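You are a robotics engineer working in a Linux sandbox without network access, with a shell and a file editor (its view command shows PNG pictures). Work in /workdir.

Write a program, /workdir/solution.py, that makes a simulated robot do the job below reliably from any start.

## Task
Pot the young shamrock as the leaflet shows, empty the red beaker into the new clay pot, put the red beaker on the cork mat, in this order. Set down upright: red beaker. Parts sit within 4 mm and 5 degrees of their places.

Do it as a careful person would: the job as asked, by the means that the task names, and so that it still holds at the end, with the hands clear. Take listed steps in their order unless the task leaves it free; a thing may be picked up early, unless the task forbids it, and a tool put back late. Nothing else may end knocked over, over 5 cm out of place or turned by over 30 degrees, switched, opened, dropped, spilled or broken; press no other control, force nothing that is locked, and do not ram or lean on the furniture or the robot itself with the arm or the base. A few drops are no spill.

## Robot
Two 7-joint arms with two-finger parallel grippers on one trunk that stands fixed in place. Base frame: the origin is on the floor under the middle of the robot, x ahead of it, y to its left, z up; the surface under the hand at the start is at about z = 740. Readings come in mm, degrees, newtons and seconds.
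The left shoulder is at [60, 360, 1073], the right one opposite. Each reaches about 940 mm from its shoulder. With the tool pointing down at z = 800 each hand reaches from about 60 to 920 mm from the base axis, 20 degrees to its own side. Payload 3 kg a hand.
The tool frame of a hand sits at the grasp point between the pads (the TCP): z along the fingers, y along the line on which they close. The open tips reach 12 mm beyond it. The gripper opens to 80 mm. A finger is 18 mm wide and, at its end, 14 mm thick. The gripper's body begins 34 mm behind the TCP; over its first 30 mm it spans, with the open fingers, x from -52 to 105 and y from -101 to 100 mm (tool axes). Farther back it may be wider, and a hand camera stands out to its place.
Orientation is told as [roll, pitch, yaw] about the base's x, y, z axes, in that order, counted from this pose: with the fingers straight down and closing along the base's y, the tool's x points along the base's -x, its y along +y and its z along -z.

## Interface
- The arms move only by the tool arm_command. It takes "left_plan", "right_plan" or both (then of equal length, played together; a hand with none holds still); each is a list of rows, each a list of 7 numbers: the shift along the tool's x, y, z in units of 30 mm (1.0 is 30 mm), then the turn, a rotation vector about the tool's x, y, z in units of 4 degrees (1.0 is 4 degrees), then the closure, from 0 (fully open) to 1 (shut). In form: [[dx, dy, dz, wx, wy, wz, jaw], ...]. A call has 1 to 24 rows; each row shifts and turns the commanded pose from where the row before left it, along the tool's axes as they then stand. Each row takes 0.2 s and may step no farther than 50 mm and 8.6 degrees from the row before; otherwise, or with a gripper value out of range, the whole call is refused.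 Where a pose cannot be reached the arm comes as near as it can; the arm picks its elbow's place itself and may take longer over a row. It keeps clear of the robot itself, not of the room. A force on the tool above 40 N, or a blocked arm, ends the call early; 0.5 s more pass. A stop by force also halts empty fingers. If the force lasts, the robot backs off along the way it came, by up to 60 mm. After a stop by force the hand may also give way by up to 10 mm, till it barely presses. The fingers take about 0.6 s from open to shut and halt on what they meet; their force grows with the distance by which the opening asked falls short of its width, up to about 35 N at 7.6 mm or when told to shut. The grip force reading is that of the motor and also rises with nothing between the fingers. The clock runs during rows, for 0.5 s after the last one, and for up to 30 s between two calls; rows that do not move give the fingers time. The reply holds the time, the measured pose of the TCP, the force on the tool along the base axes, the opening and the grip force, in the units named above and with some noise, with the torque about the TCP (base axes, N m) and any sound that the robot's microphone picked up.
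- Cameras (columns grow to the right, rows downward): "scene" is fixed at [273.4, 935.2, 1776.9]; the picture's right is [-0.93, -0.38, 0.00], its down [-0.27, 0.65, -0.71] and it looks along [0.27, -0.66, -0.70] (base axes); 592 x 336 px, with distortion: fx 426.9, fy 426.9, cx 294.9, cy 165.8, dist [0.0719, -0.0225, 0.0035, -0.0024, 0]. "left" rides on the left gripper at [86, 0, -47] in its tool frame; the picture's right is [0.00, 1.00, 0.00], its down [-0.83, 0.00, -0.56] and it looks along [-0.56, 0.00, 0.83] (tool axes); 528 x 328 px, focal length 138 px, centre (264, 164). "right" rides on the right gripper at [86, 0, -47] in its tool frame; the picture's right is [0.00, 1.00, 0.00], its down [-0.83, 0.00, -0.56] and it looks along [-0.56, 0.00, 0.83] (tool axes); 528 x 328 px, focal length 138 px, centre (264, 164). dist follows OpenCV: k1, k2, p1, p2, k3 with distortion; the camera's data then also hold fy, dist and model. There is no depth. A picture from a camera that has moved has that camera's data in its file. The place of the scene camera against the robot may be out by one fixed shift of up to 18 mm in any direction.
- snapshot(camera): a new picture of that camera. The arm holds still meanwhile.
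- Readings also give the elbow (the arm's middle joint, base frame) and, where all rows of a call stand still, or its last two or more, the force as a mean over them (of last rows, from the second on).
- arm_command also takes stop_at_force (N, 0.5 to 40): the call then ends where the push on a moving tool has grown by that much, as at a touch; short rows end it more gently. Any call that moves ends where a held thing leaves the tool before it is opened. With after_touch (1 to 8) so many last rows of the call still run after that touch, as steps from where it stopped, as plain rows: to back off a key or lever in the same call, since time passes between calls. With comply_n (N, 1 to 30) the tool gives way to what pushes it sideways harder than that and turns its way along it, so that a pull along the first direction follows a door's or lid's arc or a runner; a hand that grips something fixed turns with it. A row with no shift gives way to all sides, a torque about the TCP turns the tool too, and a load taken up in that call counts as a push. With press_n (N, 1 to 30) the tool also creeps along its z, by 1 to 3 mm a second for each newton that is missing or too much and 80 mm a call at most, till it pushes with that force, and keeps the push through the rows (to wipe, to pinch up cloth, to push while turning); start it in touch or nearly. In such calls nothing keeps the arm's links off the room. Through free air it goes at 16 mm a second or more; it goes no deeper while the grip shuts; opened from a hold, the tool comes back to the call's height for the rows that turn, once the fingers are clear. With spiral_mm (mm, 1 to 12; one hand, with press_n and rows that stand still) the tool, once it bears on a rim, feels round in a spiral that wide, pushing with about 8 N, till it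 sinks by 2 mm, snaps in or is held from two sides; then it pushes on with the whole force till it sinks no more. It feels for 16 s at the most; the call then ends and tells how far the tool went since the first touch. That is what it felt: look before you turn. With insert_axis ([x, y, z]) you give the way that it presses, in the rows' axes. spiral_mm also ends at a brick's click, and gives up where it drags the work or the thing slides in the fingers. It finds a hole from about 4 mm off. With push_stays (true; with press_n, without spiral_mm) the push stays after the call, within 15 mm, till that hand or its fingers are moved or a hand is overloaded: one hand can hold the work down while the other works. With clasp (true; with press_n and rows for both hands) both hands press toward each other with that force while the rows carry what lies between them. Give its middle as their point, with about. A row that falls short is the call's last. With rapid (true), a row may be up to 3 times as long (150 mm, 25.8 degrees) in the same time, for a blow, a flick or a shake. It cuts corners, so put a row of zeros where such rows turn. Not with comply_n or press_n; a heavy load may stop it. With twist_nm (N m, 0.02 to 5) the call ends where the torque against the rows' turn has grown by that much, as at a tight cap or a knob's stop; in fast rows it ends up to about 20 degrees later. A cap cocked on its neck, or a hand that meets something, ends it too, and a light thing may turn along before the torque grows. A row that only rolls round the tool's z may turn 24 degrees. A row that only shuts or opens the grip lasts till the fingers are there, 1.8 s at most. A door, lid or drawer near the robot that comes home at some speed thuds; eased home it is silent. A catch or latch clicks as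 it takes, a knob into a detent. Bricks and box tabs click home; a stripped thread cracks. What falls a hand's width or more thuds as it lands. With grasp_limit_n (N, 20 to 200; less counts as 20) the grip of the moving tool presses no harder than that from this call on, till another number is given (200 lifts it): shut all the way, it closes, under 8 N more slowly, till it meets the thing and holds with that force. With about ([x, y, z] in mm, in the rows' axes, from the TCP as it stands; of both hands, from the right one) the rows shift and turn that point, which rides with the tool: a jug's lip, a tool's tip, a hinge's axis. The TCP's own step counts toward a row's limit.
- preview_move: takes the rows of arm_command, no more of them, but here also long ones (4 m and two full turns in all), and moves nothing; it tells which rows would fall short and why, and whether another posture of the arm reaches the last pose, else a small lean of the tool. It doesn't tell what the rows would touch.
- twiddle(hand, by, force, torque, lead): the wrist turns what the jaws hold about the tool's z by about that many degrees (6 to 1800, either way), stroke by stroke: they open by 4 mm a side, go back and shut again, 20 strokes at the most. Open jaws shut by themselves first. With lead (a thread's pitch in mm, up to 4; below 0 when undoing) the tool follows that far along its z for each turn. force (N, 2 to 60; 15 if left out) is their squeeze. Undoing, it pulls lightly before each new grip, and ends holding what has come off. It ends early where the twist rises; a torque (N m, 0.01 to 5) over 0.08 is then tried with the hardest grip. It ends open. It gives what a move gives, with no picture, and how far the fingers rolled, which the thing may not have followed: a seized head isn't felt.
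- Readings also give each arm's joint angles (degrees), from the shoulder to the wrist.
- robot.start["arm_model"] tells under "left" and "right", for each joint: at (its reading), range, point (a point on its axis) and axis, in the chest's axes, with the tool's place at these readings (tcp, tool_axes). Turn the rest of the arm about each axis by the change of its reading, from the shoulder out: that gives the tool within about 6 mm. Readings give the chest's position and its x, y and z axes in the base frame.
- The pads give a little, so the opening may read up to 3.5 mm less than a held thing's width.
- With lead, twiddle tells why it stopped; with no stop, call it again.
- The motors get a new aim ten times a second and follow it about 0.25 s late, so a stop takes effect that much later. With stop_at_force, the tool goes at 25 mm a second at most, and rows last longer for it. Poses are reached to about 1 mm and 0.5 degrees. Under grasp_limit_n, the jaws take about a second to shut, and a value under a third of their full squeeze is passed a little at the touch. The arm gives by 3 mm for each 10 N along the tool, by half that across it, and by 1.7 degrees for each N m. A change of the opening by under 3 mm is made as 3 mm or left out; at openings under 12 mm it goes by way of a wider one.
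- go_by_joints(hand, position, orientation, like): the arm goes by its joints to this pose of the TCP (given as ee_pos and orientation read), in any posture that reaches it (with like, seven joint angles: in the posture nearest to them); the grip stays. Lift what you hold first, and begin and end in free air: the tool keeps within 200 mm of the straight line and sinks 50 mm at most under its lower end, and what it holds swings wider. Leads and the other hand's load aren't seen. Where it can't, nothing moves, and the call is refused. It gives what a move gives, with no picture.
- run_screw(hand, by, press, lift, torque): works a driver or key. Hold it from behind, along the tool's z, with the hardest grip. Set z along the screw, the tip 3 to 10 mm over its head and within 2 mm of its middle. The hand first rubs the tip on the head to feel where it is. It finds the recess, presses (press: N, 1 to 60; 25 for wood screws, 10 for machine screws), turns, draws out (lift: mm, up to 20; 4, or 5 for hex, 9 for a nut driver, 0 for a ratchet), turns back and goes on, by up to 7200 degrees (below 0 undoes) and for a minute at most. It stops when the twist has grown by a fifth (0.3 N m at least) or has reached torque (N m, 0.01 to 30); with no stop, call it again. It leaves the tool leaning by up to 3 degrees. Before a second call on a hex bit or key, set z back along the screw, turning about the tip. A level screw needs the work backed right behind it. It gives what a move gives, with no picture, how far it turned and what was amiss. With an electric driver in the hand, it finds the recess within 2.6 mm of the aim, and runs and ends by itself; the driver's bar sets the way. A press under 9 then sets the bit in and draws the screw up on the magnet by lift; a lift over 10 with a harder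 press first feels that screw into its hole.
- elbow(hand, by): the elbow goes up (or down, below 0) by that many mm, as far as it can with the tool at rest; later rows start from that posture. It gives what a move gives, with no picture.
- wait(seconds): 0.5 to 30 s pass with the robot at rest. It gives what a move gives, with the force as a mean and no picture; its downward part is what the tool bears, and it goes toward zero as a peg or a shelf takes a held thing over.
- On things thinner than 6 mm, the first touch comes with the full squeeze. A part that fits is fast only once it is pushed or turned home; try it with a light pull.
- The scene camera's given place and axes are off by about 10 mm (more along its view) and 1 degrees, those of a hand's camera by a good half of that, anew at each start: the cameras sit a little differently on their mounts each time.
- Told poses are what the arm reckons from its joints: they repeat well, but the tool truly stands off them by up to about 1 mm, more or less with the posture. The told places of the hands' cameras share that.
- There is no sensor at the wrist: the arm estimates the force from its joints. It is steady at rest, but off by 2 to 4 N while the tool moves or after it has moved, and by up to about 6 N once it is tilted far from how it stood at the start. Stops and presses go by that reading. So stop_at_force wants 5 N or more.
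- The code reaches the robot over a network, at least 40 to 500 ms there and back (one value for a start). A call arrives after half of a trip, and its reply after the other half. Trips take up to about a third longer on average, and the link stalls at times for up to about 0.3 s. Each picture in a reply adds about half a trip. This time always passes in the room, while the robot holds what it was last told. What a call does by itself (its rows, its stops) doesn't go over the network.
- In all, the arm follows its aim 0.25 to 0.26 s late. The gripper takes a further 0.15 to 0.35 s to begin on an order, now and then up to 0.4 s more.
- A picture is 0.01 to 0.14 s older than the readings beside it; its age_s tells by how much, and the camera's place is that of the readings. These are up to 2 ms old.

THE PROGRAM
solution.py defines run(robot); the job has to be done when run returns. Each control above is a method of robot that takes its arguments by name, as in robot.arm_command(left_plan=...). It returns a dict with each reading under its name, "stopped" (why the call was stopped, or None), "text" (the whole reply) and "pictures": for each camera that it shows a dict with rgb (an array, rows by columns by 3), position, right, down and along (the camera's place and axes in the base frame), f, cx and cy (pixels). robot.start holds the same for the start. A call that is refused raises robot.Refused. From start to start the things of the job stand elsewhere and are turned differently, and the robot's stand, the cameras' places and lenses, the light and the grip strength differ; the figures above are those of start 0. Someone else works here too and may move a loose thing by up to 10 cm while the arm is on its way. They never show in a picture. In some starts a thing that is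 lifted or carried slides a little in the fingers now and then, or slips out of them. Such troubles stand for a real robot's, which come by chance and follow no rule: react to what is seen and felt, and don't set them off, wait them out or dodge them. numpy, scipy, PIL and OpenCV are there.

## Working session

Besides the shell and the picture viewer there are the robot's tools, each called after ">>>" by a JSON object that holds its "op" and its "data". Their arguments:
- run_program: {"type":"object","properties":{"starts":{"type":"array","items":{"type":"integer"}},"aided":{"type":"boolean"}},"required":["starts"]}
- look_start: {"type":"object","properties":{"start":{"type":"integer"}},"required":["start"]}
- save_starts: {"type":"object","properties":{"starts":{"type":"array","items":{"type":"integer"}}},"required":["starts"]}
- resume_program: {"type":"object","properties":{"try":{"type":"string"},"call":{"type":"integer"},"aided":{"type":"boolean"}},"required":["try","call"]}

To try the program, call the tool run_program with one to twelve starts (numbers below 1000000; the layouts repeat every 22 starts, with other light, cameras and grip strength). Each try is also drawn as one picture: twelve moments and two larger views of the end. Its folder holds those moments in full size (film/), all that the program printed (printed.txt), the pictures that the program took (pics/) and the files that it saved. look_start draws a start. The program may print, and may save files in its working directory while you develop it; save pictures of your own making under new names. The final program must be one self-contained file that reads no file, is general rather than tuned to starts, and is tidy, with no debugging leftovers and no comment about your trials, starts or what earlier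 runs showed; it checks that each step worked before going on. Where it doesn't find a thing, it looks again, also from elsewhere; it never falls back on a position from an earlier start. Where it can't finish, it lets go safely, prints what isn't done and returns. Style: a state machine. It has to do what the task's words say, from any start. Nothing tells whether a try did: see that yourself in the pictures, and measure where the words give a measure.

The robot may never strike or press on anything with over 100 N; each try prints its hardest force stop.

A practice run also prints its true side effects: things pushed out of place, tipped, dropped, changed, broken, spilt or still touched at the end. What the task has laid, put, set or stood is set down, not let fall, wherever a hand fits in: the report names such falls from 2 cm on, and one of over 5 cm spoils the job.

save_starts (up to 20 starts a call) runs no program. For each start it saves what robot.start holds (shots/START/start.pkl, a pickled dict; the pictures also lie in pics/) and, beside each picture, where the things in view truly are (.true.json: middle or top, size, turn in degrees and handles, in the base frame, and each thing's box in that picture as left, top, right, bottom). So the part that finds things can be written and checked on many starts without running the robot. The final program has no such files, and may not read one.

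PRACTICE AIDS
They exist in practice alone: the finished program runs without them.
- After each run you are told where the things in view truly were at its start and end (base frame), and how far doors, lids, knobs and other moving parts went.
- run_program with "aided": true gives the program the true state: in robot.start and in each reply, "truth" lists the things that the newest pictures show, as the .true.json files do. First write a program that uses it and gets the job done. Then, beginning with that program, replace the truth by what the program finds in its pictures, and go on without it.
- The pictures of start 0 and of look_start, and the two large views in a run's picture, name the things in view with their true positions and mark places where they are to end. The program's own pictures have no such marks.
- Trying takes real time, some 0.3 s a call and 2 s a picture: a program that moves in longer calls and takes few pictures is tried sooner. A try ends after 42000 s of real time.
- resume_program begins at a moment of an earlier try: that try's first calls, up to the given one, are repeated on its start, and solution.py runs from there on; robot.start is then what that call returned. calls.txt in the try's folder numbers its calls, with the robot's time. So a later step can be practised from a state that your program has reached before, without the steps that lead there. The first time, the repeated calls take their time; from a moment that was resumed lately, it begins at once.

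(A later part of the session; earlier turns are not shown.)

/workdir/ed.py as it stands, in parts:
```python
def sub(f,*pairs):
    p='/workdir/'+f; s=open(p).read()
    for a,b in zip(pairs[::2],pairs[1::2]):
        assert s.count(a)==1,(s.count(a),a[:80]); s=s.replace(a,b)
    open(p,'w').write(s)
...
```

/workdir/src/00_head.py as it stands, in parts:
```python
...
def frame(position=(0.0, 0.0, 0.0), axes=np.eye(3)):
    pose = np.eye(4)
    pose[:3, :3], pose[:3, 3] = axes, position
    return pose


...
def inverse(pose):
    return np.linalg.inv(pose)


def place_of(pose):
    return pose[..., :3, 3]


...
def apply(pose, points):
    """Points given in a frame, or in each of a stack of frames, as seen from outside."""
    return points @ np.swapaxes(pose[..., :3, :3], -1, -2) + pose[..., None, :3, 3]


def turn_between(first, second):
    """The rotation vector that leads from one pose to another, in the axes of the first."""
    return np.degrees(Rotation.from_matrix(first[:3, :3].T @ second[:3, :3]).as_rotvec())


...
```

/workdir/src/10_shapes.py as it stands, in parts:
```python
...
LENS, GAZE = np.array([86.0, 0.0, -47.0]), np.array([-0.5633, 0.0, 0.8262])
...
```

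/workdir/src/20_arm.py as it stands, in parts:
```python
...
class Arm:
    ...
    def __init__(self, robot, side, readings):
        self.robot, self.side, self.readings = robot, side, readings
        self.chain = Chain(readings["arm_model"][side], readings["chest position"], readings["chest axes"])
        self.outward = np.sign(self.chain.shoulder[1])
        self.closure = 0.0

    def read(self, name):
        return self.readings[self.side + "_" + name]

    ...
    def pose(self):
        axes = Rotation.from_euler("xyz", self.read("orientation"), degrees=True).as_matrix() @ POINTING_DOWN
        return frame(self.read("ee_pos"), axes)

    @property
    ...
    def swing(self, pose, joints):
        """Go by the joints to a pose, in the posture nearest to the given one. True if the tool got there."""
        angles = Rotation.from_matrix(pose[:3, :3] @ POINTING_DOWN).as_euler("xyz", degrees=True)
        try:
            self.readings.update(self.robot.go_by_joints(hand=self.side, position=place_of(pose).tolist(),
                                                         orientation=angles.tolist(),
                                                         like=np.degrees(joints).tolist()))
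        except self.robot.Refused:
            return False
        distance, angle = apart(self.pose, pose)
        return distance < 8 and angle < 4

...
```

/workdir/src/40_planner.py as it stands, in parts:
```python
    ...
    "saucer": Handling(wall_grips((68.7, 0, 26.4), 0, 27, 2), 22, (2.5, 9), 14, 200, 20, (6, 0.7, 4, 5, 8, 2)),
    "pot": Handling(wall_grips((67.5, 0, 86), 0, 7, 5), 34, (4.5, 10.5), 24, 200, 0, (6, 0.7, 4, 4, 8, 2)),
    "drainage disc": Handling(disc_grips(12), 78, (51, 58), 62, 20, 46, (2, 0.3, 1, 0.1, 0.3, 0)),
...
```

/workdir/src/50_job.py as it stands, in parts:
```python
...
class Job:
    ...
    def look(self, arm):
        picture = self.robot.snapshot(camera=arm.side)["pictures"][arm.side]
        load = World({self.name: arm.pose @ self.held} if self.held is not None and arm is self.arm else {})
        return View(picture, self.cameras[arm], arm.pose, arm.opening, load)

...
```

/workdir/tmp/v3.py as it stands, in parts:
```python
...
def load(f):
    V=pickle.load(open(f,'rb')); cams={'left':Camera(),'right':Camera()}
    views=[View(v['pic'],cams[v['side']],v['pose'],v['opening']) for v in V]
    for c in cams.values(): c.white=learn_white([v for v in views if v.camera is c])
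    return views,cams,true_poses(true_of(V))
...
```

```bash
cd /workdir && cat debug_tail.py build.sh lg.sh ed.py show.py ev.py
```

```text
import pickle as _pk, traceback as _tb, time as _time
_NAMES={'wooden pot stand':'stand','yellow name label':'label','glazed saucer':'saucer','new clay pot':'pot','drainage disc':'drainage disc','coir disc':'coir disc','young shamrock':'shamrock','red beaker':'beaker','cork mat':'mat','little label block':'block','leaflet':'leaflet'}
class _Spy:
    def __init__(s,r):
        s.r=r; s.start=r.start; s.Refused=r.Refused; s.T={}; s.t=0; s.job=None; s.f=open('log.txt','w'); s.n=0; s.views=0; s.take(r.start,'start',{})
    def log(s,*a): print('%5.1f #%d'%(s.t,s.n),*a,file=s.f,flush=True)
    def take(s,rep,what,kw):
        s.t=rep.get('time_s',s.t); j=s.job
        if rep.get('stopped'): s.log('   STOP',what,str(rep['stopped'])[:90])
        txt=rep.get('text','')
        for line in txt.split('\n'):
            if any(w in line.lower() for w in ('sound','heard','short','spiral','felt')): s.log('   TEXT',line[:160])
        for t in rep.get('truth') or []:
            k=_NAMES.get(t['name'])
            if not k or 'centre' not in t: continue
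            o=s.T.get(k); s.T[k]=t
            if o and j and not (j.name==k and j.arm and j.arm.closure==1):
                d=np.subtract(t['centre'],o['centre'])
                if np.linalg.norm(d[:2])>2.5: s.log('   MOVED',k,o['centre'],d,'yaw',t['yaw']-o['yaw'],'tilt',t['tilt'],what,'tcp',np.round(place_of(j.arm.pose)-o['centre']) if j.arm else '', '->',np.round(np.subtract(rep.get(j.arm.side+'_ee_pos',(0,0,0)),o['centre'])) if j.arm else '')
    def __getattr__(s,n):
        f=getattr(s.r,n)
        def g(**k):
            s.n+=1
            try: rep=f(**k)
            except s.Refused as e: s.log('   REFUSED',n,str(e)[:150]); raise
            s.take(rep,n,k); return rep
        return g
    def err(s,k,P):
        t=s.T.get(k)
        if not t or P is None: return '?'
        h={'shamrock':23,'leaflet':0}.get(k,SHAPES[k].height/2); d=apply(P,UP[None]*h)[0]-t['centre']
        per={'stand':360,'mat':90,'label':360,'shamrock':360}.get(k)
        return 'e(%.1f,%.1f,%.1f'%tuple(d)+(' y%.0f'%((yaw_of(P)-t['yaw']+per/2)%per-per/2) if per else '')+(' t%.0f/%d'%(tilt_of(P),t['tilt']) if t['tilt'] or tilt_of(P)>.5 else '')+')'
    def miss(s,k):
        if k not in s.T or 'stand' not in s.T: return ''
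        b=s.T['mat' if k=='beaker' else 'stand']; t=s.T[k]; P=upright(*b['centre'][:2],740,b['yaw'])@SEATS.get(k,np.eye(4))
        return 'TRUEMISS (%.1f,%.1f) z%d tilt%d'%(*((t['centre']-place_of(P))@P[:3,:3])[:2],t['foot_top_z'][0],t['tilt'])
def run(robot):
    S=_Spy(robot); job=S.job=Job(S); G=globals(); last={}
    def wrapf(n):
        f=G[n]
        def g(*a,**k):
            r=f(*a,**k); last[n]=r; return r
        G[n]=g
    for n in ('fit','fit_foliage','search'): wrapf(n)
    def F(k):
        r=last.get('fit',{}).get(k); return 's%.2f/%d %s'%(r.support,r.count,S.err(k,r.pose)) if r else ''
    def wrap(n,after):
        f=getattr(job,n)
        def g(*a,**k):
            t0=_time.process_time(); r=f(*a,**k); m=after(r,*a)
            if m is not None: S.log(n,m,'(%.0fs cpu)'%(_time.process_time()-t0) if n=='choose' else '')
            return r
        g.__name__=n; setattr(job,n,g)
    def looked(v,arm):
        S.views+=1
        if SAVE: _pk.dump(dict(rgb=v.rgb.astype(np.uint8),told=v.told,f=v.focal,c=v.centre,tool=v.tool,opening=v.opening,load=dict(v.load),mount=v.camera.mount,white=v.camera.white,side=arm.side,world=dict(job.world),truth=dict(S.T)),open('v%03d.pkl'%S.views,'wb'))
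    wrap('look',looked)
    nm=lambda r:getattr(r,'__name__',r)
    wrap('survey',lambda r:' '.join(k[:4]+S.err(k,p) for k,p in job.world.items() if k!='leaflet')+' mounts %s'%[np.round(place_of(c.mount),1).tolist() for c in job.cameras.values()])
    wrap('choose',lambda r:r and '== %s: %s %s grip%d cost%.0f %s'%(job.todo[0],job.name,job.arm.side,[np.allclose(g.tool,job.transfer.grip) for g in HANDLING[job.name].grips].index(True),job.transfer.cost,'' if job.asides is None else 'ASIDE %s'%np.round(place_of(job.asides[0,0]))))
    for n in ('approach','carry','divert','pour','recover'): wrap(n,lambda r:'-> '+nm(r) if nm(r) in('recover','divert','choose') else None)
    def slid():
        t=S.T.get(job.name); n=inverse(job.transfer.grip); h={'shamrock':23}.get(job.name,SHAPES[job.name].height/2)
        return np.round(apply(inverse(job.arm.pose),np.array([t['centre']]))[0]-apply(n,UP[None]*h)[0],1) if t else ''
    wrap('grasp',lambda r:'open %.1f -> %s intool %s'%(job.arm.opening,nm(r),slid()))
    wrap('set_down',lambda r:'-> %s goal z%.0f %s'%(nm(r),job.delivery.goal[0,2,3],S.miss(job.name)))
    wrap('check',lambda r:'%s %s todo %d %s'%(job.name,S.miss(job.name),len(job.todo),job.flaws or ''))
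    wrap('confirm',lambda r,k,v:'v%d %s %s %s'%(S.views,k,r,F(k)))
    wrap('weigh_up',lambda r,v:'v%d %s o%.1f prior%s %s'%(S.views,r,v.opening,S.err(job.name,v.load[job.name]),F(job.name)))
    wrap('examine',lambda r,k,*a:'v%d %s %s '%(S.views,k,r)+('%.2f %s'%(last['fit_foliage'].support,S.err(k,last['fit_foliage'].pose)) if k=='shamrock' and 'fit_foliage' in last else F(k)))
    wrap('find',lambda r,k,*a:None if r and job.ground is None else 'v%d %s %s %.2f %s'%(S.views,k,r,last['search'][1],F(k)))
    wrap('travel',lambda r,*a:None if r else 'FAILED')
    HOOK(job,S)
    try: job.run()
    except Exception: S.log(_tb.format_exc()); print(_tb.format_exc()[-300:])
    S.log('END todo',job.todo,job.flaws,' '.join(k[:4]+' '+S.miss(k)[9:] for k in list(SEATS)+['beaker']))
SAVE=True
def HOOK(job,S): pass
#!/bin/bash
# build.sh [debug [extra tail]]
cd /workdir; cat src/*.py > solution.py
[ -n "$1" ] && cat debug_tail.py >> solution.py
[ -n "$2" ] && cat "$2" >> solution.py
python3 -m py_compile solution.py && wc -l solution.py
#!/bin/bash
# lg.sh runprefix : condensed logs
for d in /workdir/runs/$1*; do echo "### $(basename $d)"; grep -v -E "${2:-confirm .* True|weigh_up v[0-9]+ True|examine .* True|STOP arm_command stopped in row .*changed by as much|set_down -> check|grasp open .* carry}" $d/log.txt | sed 's/^ *[0-9.]* //; s/TRUEMISS //; s/ (.s cpu)//; s/  */ /g' | cut -c1-${3:-150}; done
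def sub(f,*pairs):
    p='/workdir/'+f; s=open(p).read()
    for a,b in zip(pairs[::2],pairs[1::2]):
        assert s.count(a)==1,(s.count(a),a[:80]); s=s.replace(a,b)
    open(p,'w').write(s)
def method(f,name,new):
    import re
    p='/workdir/'+f; s=open(p).read()
    m=list(re.finditer(r'^( *)def %s\(.*?(?=^\1(?:def |@|# |class |[A-Z_]+ = )|^\S|\Z)'%name,s,re.S|re.M)); assert len(m)==1,(name,len(m))
    old=m[0].group(0); tail=old[len(old.rstrip('\n')):]
    open(p,'w').write(s[:m[0].start()]+(new.strip('\n')+tail if new else '')+s[m[0].end():])
# show.py run  v1:name[,name] v2:... -> tmp/a.png
import sys,glob,pickle; sys.path.insert(0,'/workdir')
for m in sorted(glob.glob('/workdir/src/*.py')): exec(open(m).read())
from tools import up,save,sheet
def vload(run,i):
    d=pickle.load(open(glob.glob('/workdir/runs/%s*/v%03d.pkl'%(run,int(i)))[0],'rb')); c=Camera(); c.mount=d['mount']; c.white=d['white']
    T=d['told']; v=View(dict(rgb=d['rgb'],position=T[:3,3],right=T[:3,0],down=T[:3,1],along=T[:3,2],f=d['f'],cx=d['c'][0]+.5,cy=d['c'][1]+.5),c,d['tool'],d['opening'],World(d['load']))
    v.world=World(d['world']); v.world.update(v.load); v.truth=d['truth']; v.side=d['side']; return v
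def overlay(v,W,names,k=2,crop=None):
    im=up(np.clip((v.rgb/255)**.75*255,0,255).astype(np.uint8),k).copy(); allu=[]
    for n in names:
        X,u,N=v.outline(n,W[n],W if n not in v.load else v.load); s,ok=v.edges(n,u,N,1.5); allu.append(v.project(apply(W[n],SHAPES[n].skin)))
        for p,o,t in zip(u,ok,s): cv2.circle(im,tuple(np.rint((p+.5)*k-.5).astype(int).tolist()),0 if k<3 else 1,(0,255,0) if o and abs(t)<.9 else (255,0,255),-1)
    if crop and allu:
        c=np.clip(np.median(allu[0],axis=0),crop,(528-crop,328-crop)).astype(int); im=im[(c[1]-crop)*k:(c[1]+crop)*k,(c[0]-crop)*k:(c[0]+crop)*k]
    return np.ascontiguousarray(im[::-1,::-1])
ALIAS={k[:4]:k for k in SHAPES}
if __name__=='__main__':
    ims=[]; k=1; crop=None; cols=3
    for a in sys.argv[1:]:
        if a.startswith('k='): k=int(a[2:])
        elif a.startswith('crop='): crop=int(a[5:])
        elif a.startswith('cols='): cols=int(a[5:])
        elif '_' in a: run=a
        else:
            i,_,n=a.partition(':'); v=vload(run,i); ims.append(overlay(v,v.world,[ALIAS[x] for x in n.split(',') if x],k,crop))
    save('/workdir/tmp/a.png',sheet(ims,min(cols,len(ims))))
exec(open('/workdir/show.py').read().split("if __name__")[0])
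import os,time
def runviews(run):
    n=len(glob.glob('/workdir/runs/%s/v*.pkl'%run)); return [vload(run,i) if i>10 else None for i in range(n+1)]
def tpose(k,t):
    return upright(*t['centre'][:2],round(t['foot_top_z'][0]) if k not in('pot',) or t['foot_top_z'][0]<745 else 751.5,t['yaw'])
def survey_views(run):
    V=[]; last=vload(run,11); ds=[pickle.load(open('/workdir/runs/%s/v%03d.pkl'%(run,i),'rb')) for i in range(1,11)]
    cams={'left':Camera(),'right':Camera()}
    for d in ds:
        T=d['told']; v=View(dict(rgb=d['rgb'],position=T[:3,3],right=T[:3,0],down=T[:3,1],along=T[:3,2],f=d['f'],cx=d['c'][0]+.5,cy=d['c'][1]+.5),cams[d['side']],d['tool'],d['opening']); v.side=d['side']; V.append(v)
    for c in cams.values(): c.white=learn_white([v for v in V if v.camera is c])
    return V,cams,last.truth
```

```bash
cd /workdir && tail -n 22 src/30_eyes.py; sed -n 1,24p src/40_planner.py; ls runs | tail -12; ls; ls tmp
```

```text
    levels = [view.sample(view.rgb[..., 1], view.project(point[None]))[0] / view.camera.white[1] for view in views
              if view.sample(view.unhidden(2), view.project(point[None]))[0] > 0.99
              and world.distance(np.linspace(point, view.eye, 80)[2:], table=False).min() > 0]
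    return 1 - np.median(levels) if levels else None


def fit_foliage(view, pose):
    """The shamrock's pose from the outline of its leaves in a view from above."""
    known = np.fft.rfft(FOLIAGE)[:len(FOLIAGE) // 2] * 2 / len(FOLIAGE)
    circles = np.array([ring(radius, FOLIAGE_HEIGHT, 180) for radius in np.arange(28.25, 58.0, 0.5)])
    place = place_of(pose)
    for _ in range(6):
        outline = 28 + 0.5 * view.sample(view.likeness("leaves"), view.project(circles + place)).sum(axis=0)
        seen = np.fft.rfft(outline)[:len(known)] * 2 / len(outline)
        matches = np.fft.irfft(np.concatenate([[0, 0], (seen * known.conj())[2:]]), 360) * 180
        yaw = matches.argmax()
        offset = seen[1] - known[1] * np.exp(-1j * np.radians(yaw))
        place = place + (offset.real, -offset.imag, 0.0)
    likeness = matches.max() / (np.linalg.norm(seen[2:]) * np.linalg.norm(known[2:]) + 1e-6)
    return Fit(upright(*place, yaw), likeness * (abs(seen[0] - known[0]) < 10), len(outline))


# ------------------------------------------------------------------------------------------------------- grips

# A way to take a thing: the tool's pose in the thing's frame, and how much it is disliked.
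Grip = namedtuple("Grip", "tool cost")

# How a thing is handled: its grips, the jaws' opening before the grip, on the thing and after it, the squeeze,
# how far above its seat it may be let go where the hand fits no deeper, and its play in the tool's axes.
Handling = namedtuple("Handling", "grips gap widths release squeeze drop play")


def wall_grips(point, azimuth, lean, depth, sways=(0,)):
    """One finger on each side of a wall that faces an azimuth; the fingers lean inward and may sway along it."""
    return [Grip(backed(frame(point, leaning(azimuth + 180, lean) @ turning(UP * side) @ turning((0, sway, 0))),
                        abs(sway) / 7 - depth), abs(sway) / 20) for side in (90, -90) for sway in sways]


def disc_grips(height):
    return [Grip(backed(frame(UP * (height - 4), leaning(0, lean, camera_up)), 10), lean / 6)
            for lean in (0, 7, 14, 22, 30) for camera_up in (False, True)]


def tuft_grip(azimuth, radius, aside, height, skew, lean, cost):
    """A pinch on one tuft of leaves: the root ball is too soft to be gripped."""
    place = radius * heading(azimuth) + aside * heading(azimuth + 90) + UP * height
035_start117
035_start119
035_start120
035_start123
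035_start127
035_start128
036_start3
036_start4
037_start2
037_start3
037_start4
037_start7
__pycache__
build.sh
carve.py
carve2.py
debug_tail.py
ed.py
ev.py
kin.py
lg.sh
lib0.py
measure.py
pics
runs
search.py
shots
show.py
showlog.py
showlog2.py
solution.py
src
start0
tmp
tools.py
a.png
b.png
cal.pkl
cal4.pkl
extra.pkl
hull.npy
leaves.npy
pl.py
pl1.py
r0.png
r1.png
s0.png
s1.png
v3.py
```

View /workdir/start0/pics/000_scene.png

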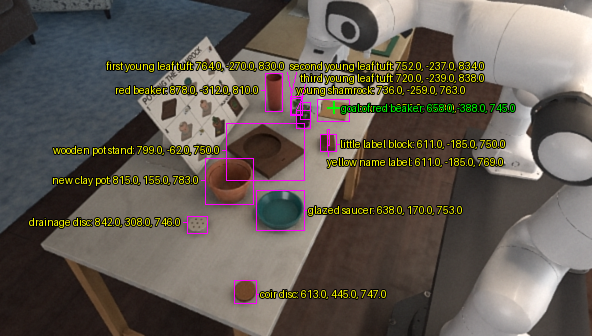

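```bash
cd /workdir && cat > /tmp/b1.py <<'E'
exec(open('/workdir/ev.py').read())
for run in ['036_start3','036_start4','037_start2','037_start3','037_start7']:
    D={'left':[], 'right':[]}
    for f in sorted(glob.glob('/workdir/runs/%s/v*.pkl'%run)):
        d=pickle.load(open(f,'rb')); rel=inverse(d['tool'])@d['told']
        ref=frame(LENS,np.column_stack([(0,1,0),np.cross(GAZE,(0,1,0)),GAZE]))
        r=turn_between(ref,rel); rb=d['told'][:3,:3]@r
        D[d['side']].append([*(place_of(d['told'])-apply(d['tool'],LENS[None])[0]),*r,*rb])
    for s,a in D.items():
        a=np.array(a); print(run,s,len(a),np.round(a.mean(0),2),np.round(a.std(0),2))
E
python3 /tmp/b1.py
```

```text
036_start3 left 34 [-0.7   0.9  -0.63  0.06 -0.03 -0.02 -0.02  0.04 -0.  ] [0.22 0.27 0.26 0.05 0.05 0.06 0.05 0.05 0.07]
036_start3 right 11 [ 0.2   0.75  1.21  0.08 -0.02 -0.01 -0.03  0.06 -0.01] [0.11 0.38 0.27 0.04 0.05 0.06 0.05 0.05 0.07]
036_start4 left 35 [-0.58  0.91 -0.58  0.11 -0.03  0.05 -0.04  0.11 -0.07] [0.28 0.23 0.2  0.06 0.06 0.04 0.06 0.05 0.05]
036_start4 right 62 [-0.02  0.54  0.96  0.08 -0.03  0.07  0.02  0.08 -0.08] [0.21 0.28 0.31 0.06 0.06 0.04 0.04 0.06 0.04]
037_start2 left 71 [-1.09 -0.61 -0.87  0.08 -0.02 -0.03 -0.05  0.06  0.02] [0.25 0.26 0.25 0.04 0.05 0.05 0.05 0.05 0.05]
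037_start2 right 6 [-0.84  0.18  1.39  0.1   0.01 -0.05 -0.06  0.08  0.05] [0.26 0.25 0.09 0.04 0.06 0.06 0.05 0.05 0.07]
037_start3 left 34 [-0.68  0.87 -0.65  0.07 -0.01 -0.02 -0.02  0.05  0.02] [0.26 0.24 0.26 0.05 0.06 0.05 0.07 0.05 0.07]
037_start3 right 6 [ 0.29  0.97  1.09  0.06  0.01 -0.03 -0.04  0.07  0.03] [0.26 0.3  0.37 0.04 0.08 0.05 0.05 0.05 0.06]
037_start7 left 30 [ 0.48 -1.11 -0.56  0.05  0.01 -0.05 -0.    0.02  0.05] [0.27 0.32 0.33 0.05 0.06 0.05 0.06 0.07 0.06]
037_start7 right 7 [-0.14 -0.8   1.16  0.06 -0.   -0.02  0.02 -0.02  0.02] [0.32 0.32 0.28 0.05 0.07 0.06 0.05 0.08 0.07]
```

```bash
cd /workdir && python3 - <<'E'
from ed import *
sub('src/20_arm.py','''        self.closure = 0.0

''','''        self.closure, self.offsets = 0.0, []
        self.calibrate(readings["pictures"][side])

''','''        return frame(self.read("ee_pos"), axes)
''','''        return frame(self.read("ee_pos") + self.offset, axes)

    @property
    def offset(self):
        return np.mean(self.offsets, axis=0) if self.offsets else np.zeros(3)

    def calibrate(self, picture):
        """The told place of the hand camera is truer than the read place of the tool; learn the difference."""
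        self.offsets.append(picture["position"] - apply(self.pose, LENS[None])[0] + self.offset)
''','''            self.readings.update(self.robot.go_by_joints(hand=self.side, position=place_of(pose).tolist(),
                                                         orientation=angles.tolist(),
                                                         like=np.degrees(joints).tolist()))
''','''            self.readings.update(self.robot.go_by_joints(
                hand=self.side, position=(place_of(pose) - self.offset).tolist(), orientation=angles.tolist(),
                like=np.degrees(joints).tolist()))
''')
sub('src/50_job.py','''[arm.side]
        load =''','''[arm.side]
        arm.calibrate(picture)
        load =''')
sub('src/40_planner.py','34, (4.5, 10.5), 24','34, (4.5, 12), 24')
E
grep -E "examine|weigh_up|confirm" runs/037_start3/log.txt | sed 's/^ *[0-9.]* //' | cut -c1-130
```

```text
#26 examine v11 shamrock True 0.95 e(-1.1,1.4,0.0 y1) 
#30 confirm v12 saucer True s0.82/147 e(-1.8,0.9,0.2) 
#32 confirm v13 saucer True s0.73/129 e(-2.1,1.1,0.2) 
#34 confirm v14 saucer True s0.65/113 e(-2.1,2.2,0.2) 
#38 weigh_up v15 True o6.5 priore(1.4,-0.2,2.0 t0/2) s0.70/106 e(1.8,0.6,-2.0 t2/2) 
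#40 weigh_up v16 True o6.5 priore(1.8,-0.9,-2.1 t0/2) s0.75/115 e(-2.5,1.3,-0.2 t2/2) 
#40 confirm v16 stand True s0.97/113 e(-0.2,1.0,0.5 y0) 
#42 weigh_up v17 True o6.5 priore(-2.7,1.4,0.4 t0/1) s0.85/130 e(-2.7,1.5,0.6 t1/1) 
#42 confirm v17 stand True s0.98/109 e(-1.0,1.0,0.5 y-0) 
#48 confirm v18 stand True s0.90/169 e(-0.8,0.4,0.5 y0) 
#48 examine v18 saucer True s1.00/200 e(-0.5,0.3,-0.8) 
#50 confirm v19 pot True s0.91/172 e(-1.4,1.4,0.0) 
#52 confirm v20 pot True s0.84/157 e(-1.4,1.4,0.0) 
#54 confirm v21 pot True s0.65/127 e(-1.4,1.7,0.0) 
#58 weigh_up v22 True o5.8 priore(2.5,-3.1,1.1 t1/1) s0.83/147 e(-1.4,1.6,0.5 t1/1) 
#60 weigh_up v23 True o5.8 priore(-0.9,1.8,0.9) s0.84/148 e(-2.0,1.2,1.2) 
#60 confirm v23 saucer True s1.00/108 e(-1.5,1.2,-0.8) 
#66 confirm v24 saucer False s0.00/0 e(-1.5,1.2,0.2) 
#66 examine v24 pot True s0.81/162 e(-2.5,0.5,-0.5) 
#68 confirm v25 drainage disc True s0.61/68 e(-0.6,1.1,0.0) 
#70 confirm v26 drainage disc True s0.58/74 e(-0.2,0.8,0.0) 
#72 confirm v27 drainage disc True s0.53/78 e(-0.5,1.5,0.0) 
#76 weigh_up v28 True o53.7 priore(-0.6,1.3,-0.3) s0.75/78 e(-1.2,2.0,0.1) 
#78 weigh_up v29 True o54.1 priore(-1.4,1.7,0.7) s1.00/104 e(-0.8,0.5,-0.1 t1/0) 
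#78 confirm v29 pot True s0.83/114 e(-1.6,2.2,-0.5) 
#80 weigh_up v30 True o54.1 priore(-0.5,0.8,-0.7) s1.00/103 e(-0.3,0.6,-1.0) 
#80 confirm v30 pot True s0.75/103 e(-2.4,2.0,-0.5) 
#82 weigh_up v31 True o54.1 priore(-0.6,0.7,-0.4) s0.97/100 e(-0.5,0.7,-0.3) 
#82 confirm v31 pot True s0.80/109 e(-2.0,1.3,-0.5) 
#84 weigh_up v32 True o54.1 priore(-0.6,0.2,-1.1) s0.98/102 e(-0.1,0.3,-1.1) 
#84 confirm v32 pot True s0.69/94 e(-2.1,1.5,-0.5) 
#86 weigh_up v33 True o54.1 priore(-0.7,0.4,-1.1) s0.93/96 e(-0.4,0.5,-1.1) 
#86 confirm v33 pot True s0.79/108 e(-2.2,0.8,-0.5) 
#94 confirm v34 pot True s0.82/148 e(-0.4,1.3,-0.5) 
#94 examine v34 drainage disc True s1.00/91 e(-0.7,0.4,0.0) 
#99 confirm v35 coir disc True s0.91/105 e(-1.2,0.4,-0.5) 
#101 confirm v36 coir disc True s0.79/104 e(-1.3,0.2,-0.5) 
#103 confirm v37 coir disc True s0.85/128 e(-1.2,0.5,-0.5) 
#107 weigh_up v38 True o53.7 priore(0.0,0.9,0.3) s0.92/97 e(-0.1,1.3,-0.5) 
#109 weigh_up v39 True o53.7 priore(0.4,0.8,-0.7) s0.93/97 e(-0.3,0.8,-0.9) 
#109 confirm v39 pot True s0.77/107 e(-2.3,0.3,-0.5) 
#118 confirm v40 pot True s0.78/155 e(-1.9,0.1,-0.5) 
#118 examine v40 coir disc True s0.99/90 e(-1.6,0.6,0.5) 
```

```bash
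cd /workdir && ./build.sh debug
```

```text
1432 solution.py
```

>>> {"op": "run_program", "data": {"starts": [3,4,7], "aided": true}}

```text
start 3: the program ran to its end; ended at 408 s after 225 calls; force stops 0; side effects: rp beaker was dropped, not set down; picture: runs/038_start3/film.png
truly, at the start (base frame, mm): wooden pot stand middle [741.0, 20.0, 750.0], turned -89.0 degrees; yellow name label middle [632.0, -127.0, 769.0], turned -100.0 degrees; glazed saucer middle [639.0, 271.0, 753.0], turned -81.0 degrees; new clay pot middle [852.0, 247.0, 783.0], turned -76.0 degrees; drainage disc middle [782.0, 441.0, 746.0], turned -102.0 degrees; coir disc middle [615.0, 434.0, 747.0], turned 7.0 degrees; young shamrock middle [670.0, -422.0, 763.0], turned 180.0 degrees; red beaker middle [753.0, -165.0, 810.0], turned 157.0 degrees; cork mat top [625.0, -265.0, 745.0], turned -118.0 degrees; fifth young leaf tuft middle [655.0, -400.0, 834.0], turned to 0.0 degrees (shut -45.0, open 60.0); fourth young leaf tuft middle [686.0, -401.0, 836.0], turned to 0.0 degrees (shut -45.0, open 60.0); first young leaf tuft middle [642.0, -430.0, 830.0], turned to 0.0 degrees (shut -45.0, open 60.0); third young leaf tuft middle [695.0, -429.0, 838.0], turned to 0.0 degrees (shut -45.0, open 60.0); second young leaf tuft middle [670.0, -450.0, 834.0], turned to 0.0 degrees (shut -45.0, open 60.0)
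truly, at the end (base frame, mm): wooden pot stand middle [741.0, 20.0, 750.0], turned -89.0 degrees; yellow name label middle [654.0, 18.0, 769.0], turned -89.0 degrees; glazed saucer middle [759.0, 21.0, 759.0], turned -121.0 degrees; new clay pot middle [759.0, 20.0, 795.0], turned -86.0 degrees; young shamrock middle [759.0, 18.0, 807.0], turned 117.0 degrees; red beaker middle [445.0, -379.0, 70.0], turned 167.0 degrees; cork mat top [625.0, -265.0, 745.0], turned -118.0 degrees
truly, parts that move: fifth young leaf tuft turns from -45 (shut) to 60 (open) degrees: 0 at the start, 0 to 0.1 on the way, 0.1 at the end; fourth young leaf tuft turns from -45 (shut) to 60 (open) degrees: 0 at the start, -12.8 to 0.2 on the way, 0.2 at the end; first young leaf tuft turns from -45 (shut) to 60 (open) degrees: 0 at the start, 0 to 1.2 on the way, 0.6 at the end; third young leaf tuft turns from -45 (shut) to 60 (open) degrees: 0 at the start, -1.5 to 0 on the way, -0 at the end; second young leaf tuft turns from -45 (shut) to 60 (open) degrees: 0 at the start, -21.7 to 0 on the way, -0.7 at the end
Stopped: cannot find the mat
beaker: not done

start 4: the program ran to its end; ended at 335 s after 200 calls; force stops 0; side effects: rp beaker tipped; rp beaker was dropped, not set down; picture: runs/038_start4/film.png
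truly, at the start (base frame, mm): wooden pot stand middle [677.0, 42.0, 750.0], turned -63.0 degrees; yellow name label middle [623.0, -138.0, 769.0], turned -99.0 degrees; glazed saucer middle [651.0, 270.0, 753.0], turned -168.0 degrees; new clay pot middle [854.0, 396.0, 783.0], turned 87.0 degrees; drainage disc middle [583.0, 439.0, 746.0], turned -116.0 degrees; coir disc middle [717.0, 411.0, 747.0], turned 50.0 degrees; young shamrock middle [745.0, -314.0, 763.0], turned 125.0 degrees; red beaker middle [787.0, -162.0, 810.0], turned 85.0 degrees; cork mat top [589.0, -290.0, 745.0], turned -87.0 degrees; first young leaf tuft middle [722.0, -296.0, 830.0], turned to 0.0 degrees (shut -45.0, open 60.0); second young leaf tuft middle [723.0, -330.0, 834.0], turned to 0.0 degrees (shut -45.0, open 60.0); fifth young leaf tuft middle [754.0, -288.0, 834.0], turned to 0.0 degrees (shut -45.0, open 60.0); third young leaf tuft middle [754.0, -338.0, 838.0], turned to 0.0 degrees (shut -45.0, open 60.0); fourth young leaf tuft middle [772.0, -314.0, 836.0], turned to 0.0 degrees (shut -45.0, open 60.0); little label block middle [623.0, -138.0, 750.0], turned -99.0 degrees; cork mat middle [589.0, -290.0, 743.0], turned -87.0 degrees
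truly, at the end (base frame, mm): wooden pot stand middle [677.0, 42.0, 750.0], turned -63.0 degrees; yellow name label middle [599.0, 2.0, 769.0], turned -63.0 degrees; glazed saucer middle [690.0, 48.0, 759.0], turned 159.0 degrees; new clay pot middle [690.0, 50.0, 795.0], turned 52.0 degrees; young shamrock middle [689.0, 49.0, 807.0], turned 162.0 degrees; red beaker middle [387.0, -466.0, 28.0], turned 108.0 degrees; cork mat top [589.0, -290.0, 745.0], turned -87.0 degrees
truly, parts that move: first young leaf tuft turns from -45 (shut) to 60 (open) degrees: 0 at the start, -0.7 to 0 on the way, -0.5 at the end; second young leaf tuft turns from -45 (shut) to 60 (open) degrees: 0 at the start, -17.7 to 0 on the way, -0.6 at the end; fifth young leaf tuft turns from -45 (shut) to 60 (open) degrees: 0 at the start, -36.3 to 0 on the way, -0.6 at the end; third young leaf tuft turns from -45 (shut) to 60 (open) degrees: 0 at the start, -4.9 to 0 on the way, 0 at the end; fourth young leaf tuft turns from -45 (shut) to 60 (open) degrees: 0 at the start, 0 to 0.1 on the way, 0.1 at the end
Stopped: cannot find the mat
beaker: not done

start 7: the program ran to its end; ended at 438 s after 223 calls; force stops 0; side effects: rp beaker was dropped, not set down; picture: runs/038_start7/film.png
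truly, at the start (base frame, mm): wooden pot stand middle [790.0, 17.0, 750.0], turned -84.0 degrees; yellow name label middle [616.0, -98.0, 769.0], turned -112.0 degrees; glazed saucer middle [758.0, 406.0, 753.0], turned 171.0 degrees; new clay pot middle [734.0, 223.0, 783.0], turned -177.0 degrees; drainage disc middle [604.0, 92.0, 746.0], turned 88.0 degrees; coir disc middle [615.0, 495.0, 747.0], turned -107.0 degrees; young shamrock middle [840.0, -154.0, 763.0], turned 45.0 degrees; red beaker middle [663.0, -397.0, 810.0], turned 152.0 degrees; cork mat top [588.0, -211.0, 745.0], turned 91.0 degrees; cork mat middle [588.0, -211.0, 743.0], turned 91.0 degrees; third young leaf tuft middle [818.0, -166.0, 838.0], turned to 0.0 degrees (shut -45.0, open 60.0); fourth young leaf tuft middle [844.0, -180.0, 836.0], turned to 0.0 degrees (shut -45.0, open 60.0); second young leaf tuft middle [820.0, -135.0, 834.0], turned to 0.0 degrees (shut -45.0, open 60.0); little label block middle [616.0, -98.0, 750.0], turned -112.0 degrees
truly, at the end (base frame, mm): wooden pot stand middle [790.0, 17.0, 750.0], turned -84.0 degrees; yellow name label middle [703.0, 8.0, 769.0], turned -84.0 degrees; glazed saucer middle [804.0, 19.0, 759.0], turned 134.0 degrees; new clay pot middle [803.0, 19.0, 795.0], turned -127.0 degrees; young shamrock middle [804.0, 15.0, 807.0], turned 51.0 degrees; red beaker middle [461.0, -282.0, 70.0], turned 143.0 degrees; cork mat top [588.0, -211.0, 745.0], turned 91.0 degrees
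truly, parts that move: third young leaf tuft turns from -45 (shut) to 60 (open) degrees: 0 at the start, -0.7 to 0.2 on the way, -0.6 at the end; fourth young leaf tuft turns from -45 (shut) to 60 (open) degrees: 0 at the start, -13.2 to 0 on the way, -0.7 at the end; second young leaf tuft turns from -45 (shut) to 60 (open) degrees: 0 at the start, -20.8 to 0 on the way, -0.6 at the end; first young leaf tuft turns from -45 (shut) to 60 (open) degrees: 0 at the start, 0 to 0 on the way, -0 at the end; fifth young leaf tuft turns from -45 (shut) to 60 (open) degrees: 0 at the start, 0 to 0 on the way, -0 at the end
Stopped: cannot find the mat
coir disc: 4 mm off its place
beaker: not done
```

```bash
cd /workdir && ./lg.sh 038; tail -n 22 runs/038_start3/log.txt | cut -c1-170
```

```text
### 038_start3
#26 survey sauce(-1.2,1.7,0.2) pote(-0.6,0.8,0.0) beake(-0.6,0.3,0.0) stane(-0.4,1.1,0.5 y0) mate(-0.8,0.5,-0.2 y0) shame(-1.4,1.4,0.0 y1) bloce(-0.8,
#26 choose == saucer: saucer left grip0 cost6 
#51 check saucer (-0.7,2.0) z746 tilt0 todo 7 
#51 choose == pot: pot left grip0 cost2 
#69 confirm v24 saucer False s0.00/0 e(-1.3,1.2,0.2) 
#69 check pot (0.3,2.0) z752 tilt0 todo 6 
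#69 choose == drainage disc: drainage disc left grip0 cost6 
#92 check drainage disc (-2.7,1.0) z759 tilt0 todo 5 
#92 choose == coir disc: coir disc left grip1 cost7 
#116 check coir disc (-1.7,0.0) z771 tilt0 todo 4 
#116 choose == shamrock: shamrock right grip2 cost6 
#127 grasp open 33.7 -> recover intool [2. 6.1 2.9] 
#135 find v42 shamrock True 0.49 s0.13/14 e(-1.6,-0.2,0.0 y-180) 
#137 recover -> choose 
#137 choose == shamrock: shamrock right grip2 cost6 
#159 check shamrock (2.3,2.0) z784 tilt0 todo 3 
#159 choose == label: label left grip0 cost6 
#176 STOP arm_command stopped in row 1 (left hand): it sank and bears again, or is held from two sides; the comm
#180 check label (0.5,0.5) z747 tilt0 todo 2 
#180 choose == soil: beaker right grip0 cost5 
#215 confirm v68 mat False s0.00/0 e(-0.8,0.5,-0.2 y0) 
#219 find v70 mat False 0.00 s0.00/0 e(-240.8,-239.5,-0.2 y28) 
#222 MOVED beaker [495.0, -336.0, 810.0] [-13. -1. -5.] yaw -5.0 tilt 13 arm_command tcp [ -2. -1. -11.] -> [ -2. -2. -12.]
#223 MOVED beaker [482.0, -337.0, 805.0] [-16. -30. -6.] yaw 17.0 tilt 27 arm_command tcp [11. -0. -6.] -> [-12. -40. -4.]
#224 TEXT heard: thud
#224 MOVED beaker [466.0, -367.0, 799.0] [ -21. -12. -729.] yaw 1.0 tilt 0 arm_command tcp [ 4. -9. 3.] -> [ 4. -10. 289.]
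#225 END todo ['beaker'] [] sauc (-0.7,2.0) z746 tilt0 pot (0.3,2.0) z752 tilt0 drai (-2.7,0.0) z759 tilt0 coir (-1.7,0.0) z771 tilt0 sham (2.3,2.0) z
### 038_start4
#26 survey sauce(-1.6,0.5,0.2) pote(-1.5,-0.4,0.0) beake(-1.2,0.2,0.0) stane(-1.3,1.0,0.5 y0) mate(-0.3,-0.0,-0.2 y-0) shame(0.4,0.3,0.0 y1) bloce(-0.
#26 choose == saucer: saucer left grip1 cost6 
#48 check saucer (0.6,-1.7) z746 tilt0 todo 7 
#48 choose == pot: pot left grip1 cost3 
#66 confirm v24 saucer False s0.00/0 e(-1.2,0.7,0.2) 
#66 check pot (-1.2,-0.8) z752 tilt0 todo 6 
#66 choose == drainage disc: drainage disc left grip0 cost8 
#89 check drainage disc (-1.7,-1.7) z759 tilt0 todo 5 
#89 choose == coir disc: coir disc left grip0 cost6 
#110 check coir disc (-1.2,-0.8) z771 tilt0 todo 4 
#110 choose == shamrock: shamrock right grip0 cost3 
#129 MOVED shamrock [688.0, 50.0, 811.0] [ 2. -2. -4.] yaw -2.0 tilt 0 arm_command tcp [-15. 2. 80.] -> [-15. 1. 79.]
#133 check shamrock (0.6,-1.7) z784 tilt0 todo 3 
#133 choose == label: label left grip0 cost6 
#153 check label (0.2,-0.2) z747 tilt0 todo 2 
#153 choose == soil: beaker right grip0 cost5 
#190 confirm v63 mat False s0.00/0 e(-0.3,-0.0,-0.2 y-0) 
#194 find v65 mat False 0.00 s0.00/0 e(-240.3,-240.0,-0.2 y-3) 
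#197 TEXT heard: thud
#197 MOVED beaker [459.0, -361.0, 809.0] [ -75. -99. -778.] yaw 69.0 tilt 91 arm_command tcp [ -2. -2. -11.] -> [ -1. -3. -12.]
#198 MOVED beaker [384.0, -460.0, 31.0] [ 3. -6. -3.] yaw -35.0 tilt 89 arm_command tcp [ 73. 97. 767.] -> [ 51. 58. 769.]
#200 END todo ['beaker'] [] sauc (0.6,-1.7) z746 tilt0 pot (-1.2,-0.8) z752 tilt0 drai (-1.7,-1.7) z759 tilt0 coir (-2.1,-0.3) z771 tilt0 sham (-0.8,-
### 038_start7
#26 survey sauce(0.1,-1.0,0.2) pote(-1.1,-0.3,0.0) beake(-1.0,-0.6,0.0) stane(-0.1,-0.5,0.5 y0) mate(0.5,-1.1,-0.2 y0) shame(0.8,-1.1,0.0 y1) bloce(-0
#26 choose == saucer: saucer left grip1 cost9 
#29 MOVED saucer [758.0, 406.0, 753.0] [-41. 30. 1.] yaw 0.0 tilt 0 arm_command tcp [-327. 74. 367.] -> [ 0. 87. 52.]
#30 confirm v12 saucer False s0.02/4 e(41.1,-31.1,-0.8) 
#30 approach -> recover 
#35 find v14 saucer True 0.92 s1.00/286 e(0.1,-0.6,-0.8) 
#35 recover -> choose 
#35 choose == saucer: saucer left grip0 cost7 
#59 check saucer (-0.5,-1.9) z746 tilt0 todo 7 
#59 choose == pot: pot left grip1 cost3 
#79 confirm v27 saucer False s0.00/0 e(-1.2,-0.9,0.2) 
#79 check pot (-0.6,-2.9) z752 tilt0 todo 6 
#79 choose == drainage disc: drainage disc left grip2 cost10 
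#106 check drainage disc (-1.6,-2.8) z759 tilt0 todo 5 
#106 choose == coir disc: coir disc left grip5 cost10 
#125 MOVED coir disc [805.0, 19.0, 800.0] [ -1. -5. -23.] yaw 0.0 tilt 0 arm_command tcp [-1. -1. 12.] -> [-1. 0. 13.]
#131 check coir disc (4.4,-2.4) z771 tilt0 todo 4 ['coir disc: 4 mm off its place'] 
#131 choose == shamrock: shamrock right grip2 cost5 
#155 check shamrock (3.5,-2.3) z784 tilt0 todo 3 ['coir disc: 4 mm off its place'] 
#155 choose == label: label left grip0 cost6 
#178 check label (-0.1,0.0) z747 tilt0 todo 2 ['coir disc: 4 mm off its place'] 
#178 choose == soil: beaker right grip0 cost5 
#213 confirm v64 mat False s0.00/0 e(0.5,-1.1,-0.2 y0) 
#217 find v66 mat False 0.00 s0.00/0 e(9.5,91.9,-0.2 y-1) 
#220 TEXT heard: thud
#221 MOVED beaker [459.0, -280.0, 71.0] [ 2. -2. -1.] yaw 0.0 tilt 0 arm_command tcp [ -1. -0. 725.] -> [-23. 40. 727.]
#223 END todo ['beaker'] ['coir disc: 4 mm off its place'] sauc (-0.5,-1.9) z746 tilt0 pot (-0.6,-2.9) z752 tilt0 drai (-1.5,-1.8) z759 tilt0 coir (4.
324.6 #184 confirm v57 beaker True s0.64/89 e(-1.0,3.2,0.0) 
326.8 #186 confirm v58 beaker True s0.64/100 e(-1.1,3.5,0.0) 
329.1 #188 confirm v59 beaker True s0.64/115 e(-1.1,3.6,0.0) 
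331.3 #190 confirm v60 beaker True s0.58/116 e(-1.1,4.1,0.0) 
333.6 #192 confirm v61 beaker True s0.56/111 e(-1.3,2.9,0.0) 
335.8 #194 confirm v62 beaker True s0.56/111 e(-1.5,-1.1,0.0) 
337.7 #196 confirm v63 beaker True s0.45/89 e(-1.2,-0.7,0.0) 
339.7 #198 confirm v64 beaker True s0.39/66 e(-1.0,0.2,0.0) 
344.8 #202 weigh_up v65 True o53.7 priore(-0.5,-0.3,0.4) s0.69/106 e(-0.4,0.2,2.1) 
344.8 #202 grasp open 53.7 -> carry intool [-1.2  0.3  0.3] 
348.1 #204 weigh_up v66 True o53.7 priore(-1.1,-0.0,0.5) s0.78/120 e(-0.8,0.4,0.8) 
348.1 #204 confirm v66 pot True s1.00/7 e(-0.9,1.2,-0.5) 
380.2 #213 weigh_up v67 True o53.7 priore(-0.3,0.4,1.6) s0.83/128 e(-0.6,0.4,1.0) 
384.5 #215 weigh_up v68 True o53.7 priore(-1.0,0.5,1.8) s0.69/106 e(-1.2,0.3,2.1 t1/0) 
384.5 #215 confirm v68 mat False s0.00/0 e(-0.8,0.5,-0.2 y0) 
390.1 #219 find v70 mat False 0.00 s0.00/0 e(-240.8,-239.5,-0.2 y28) 
398.9 #221    STOP arm_command stopped in row 17 (right hand): the force on the tool changed by as much as was asked; the
400.2 #222    MOVED beaker [495.0, -336.0, 810.0] [-13.  -1.  -5.] yaw -5.0 tilt 13 arm_command tcp [ -2.  -1. -11.] -> [ -2.  -2. -12.]
402.3 #223    MOVED beaker [482.0, -337.0, 805.0] [-16. -30.  -6.] yaw 17.0 tilt 27 arm_command tcp [11. -0. -6.] -> [-12. -40.  -4.]
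405.4 #224    TEXT heard: thud
405.4 #224    MOVED beaker [466.0, -367.0, 799.0] [ -21.  -12. -729.] yaw 1.0 tilt 0 arm_command tcp [ 4. -9.  3.] -> [  4. -10. 289.]
408.3 #225 END todo ['beaker'] [] sauc (-0.7,2.0) z746 tilt0 pot (0.3,2.0) z752 tilt0 drai (-2.7,0.0) z759 tilt0 coir (-1.7,0.0) z771 tilt0 sham (2.3,2.0) z784 tilt0 labe
```

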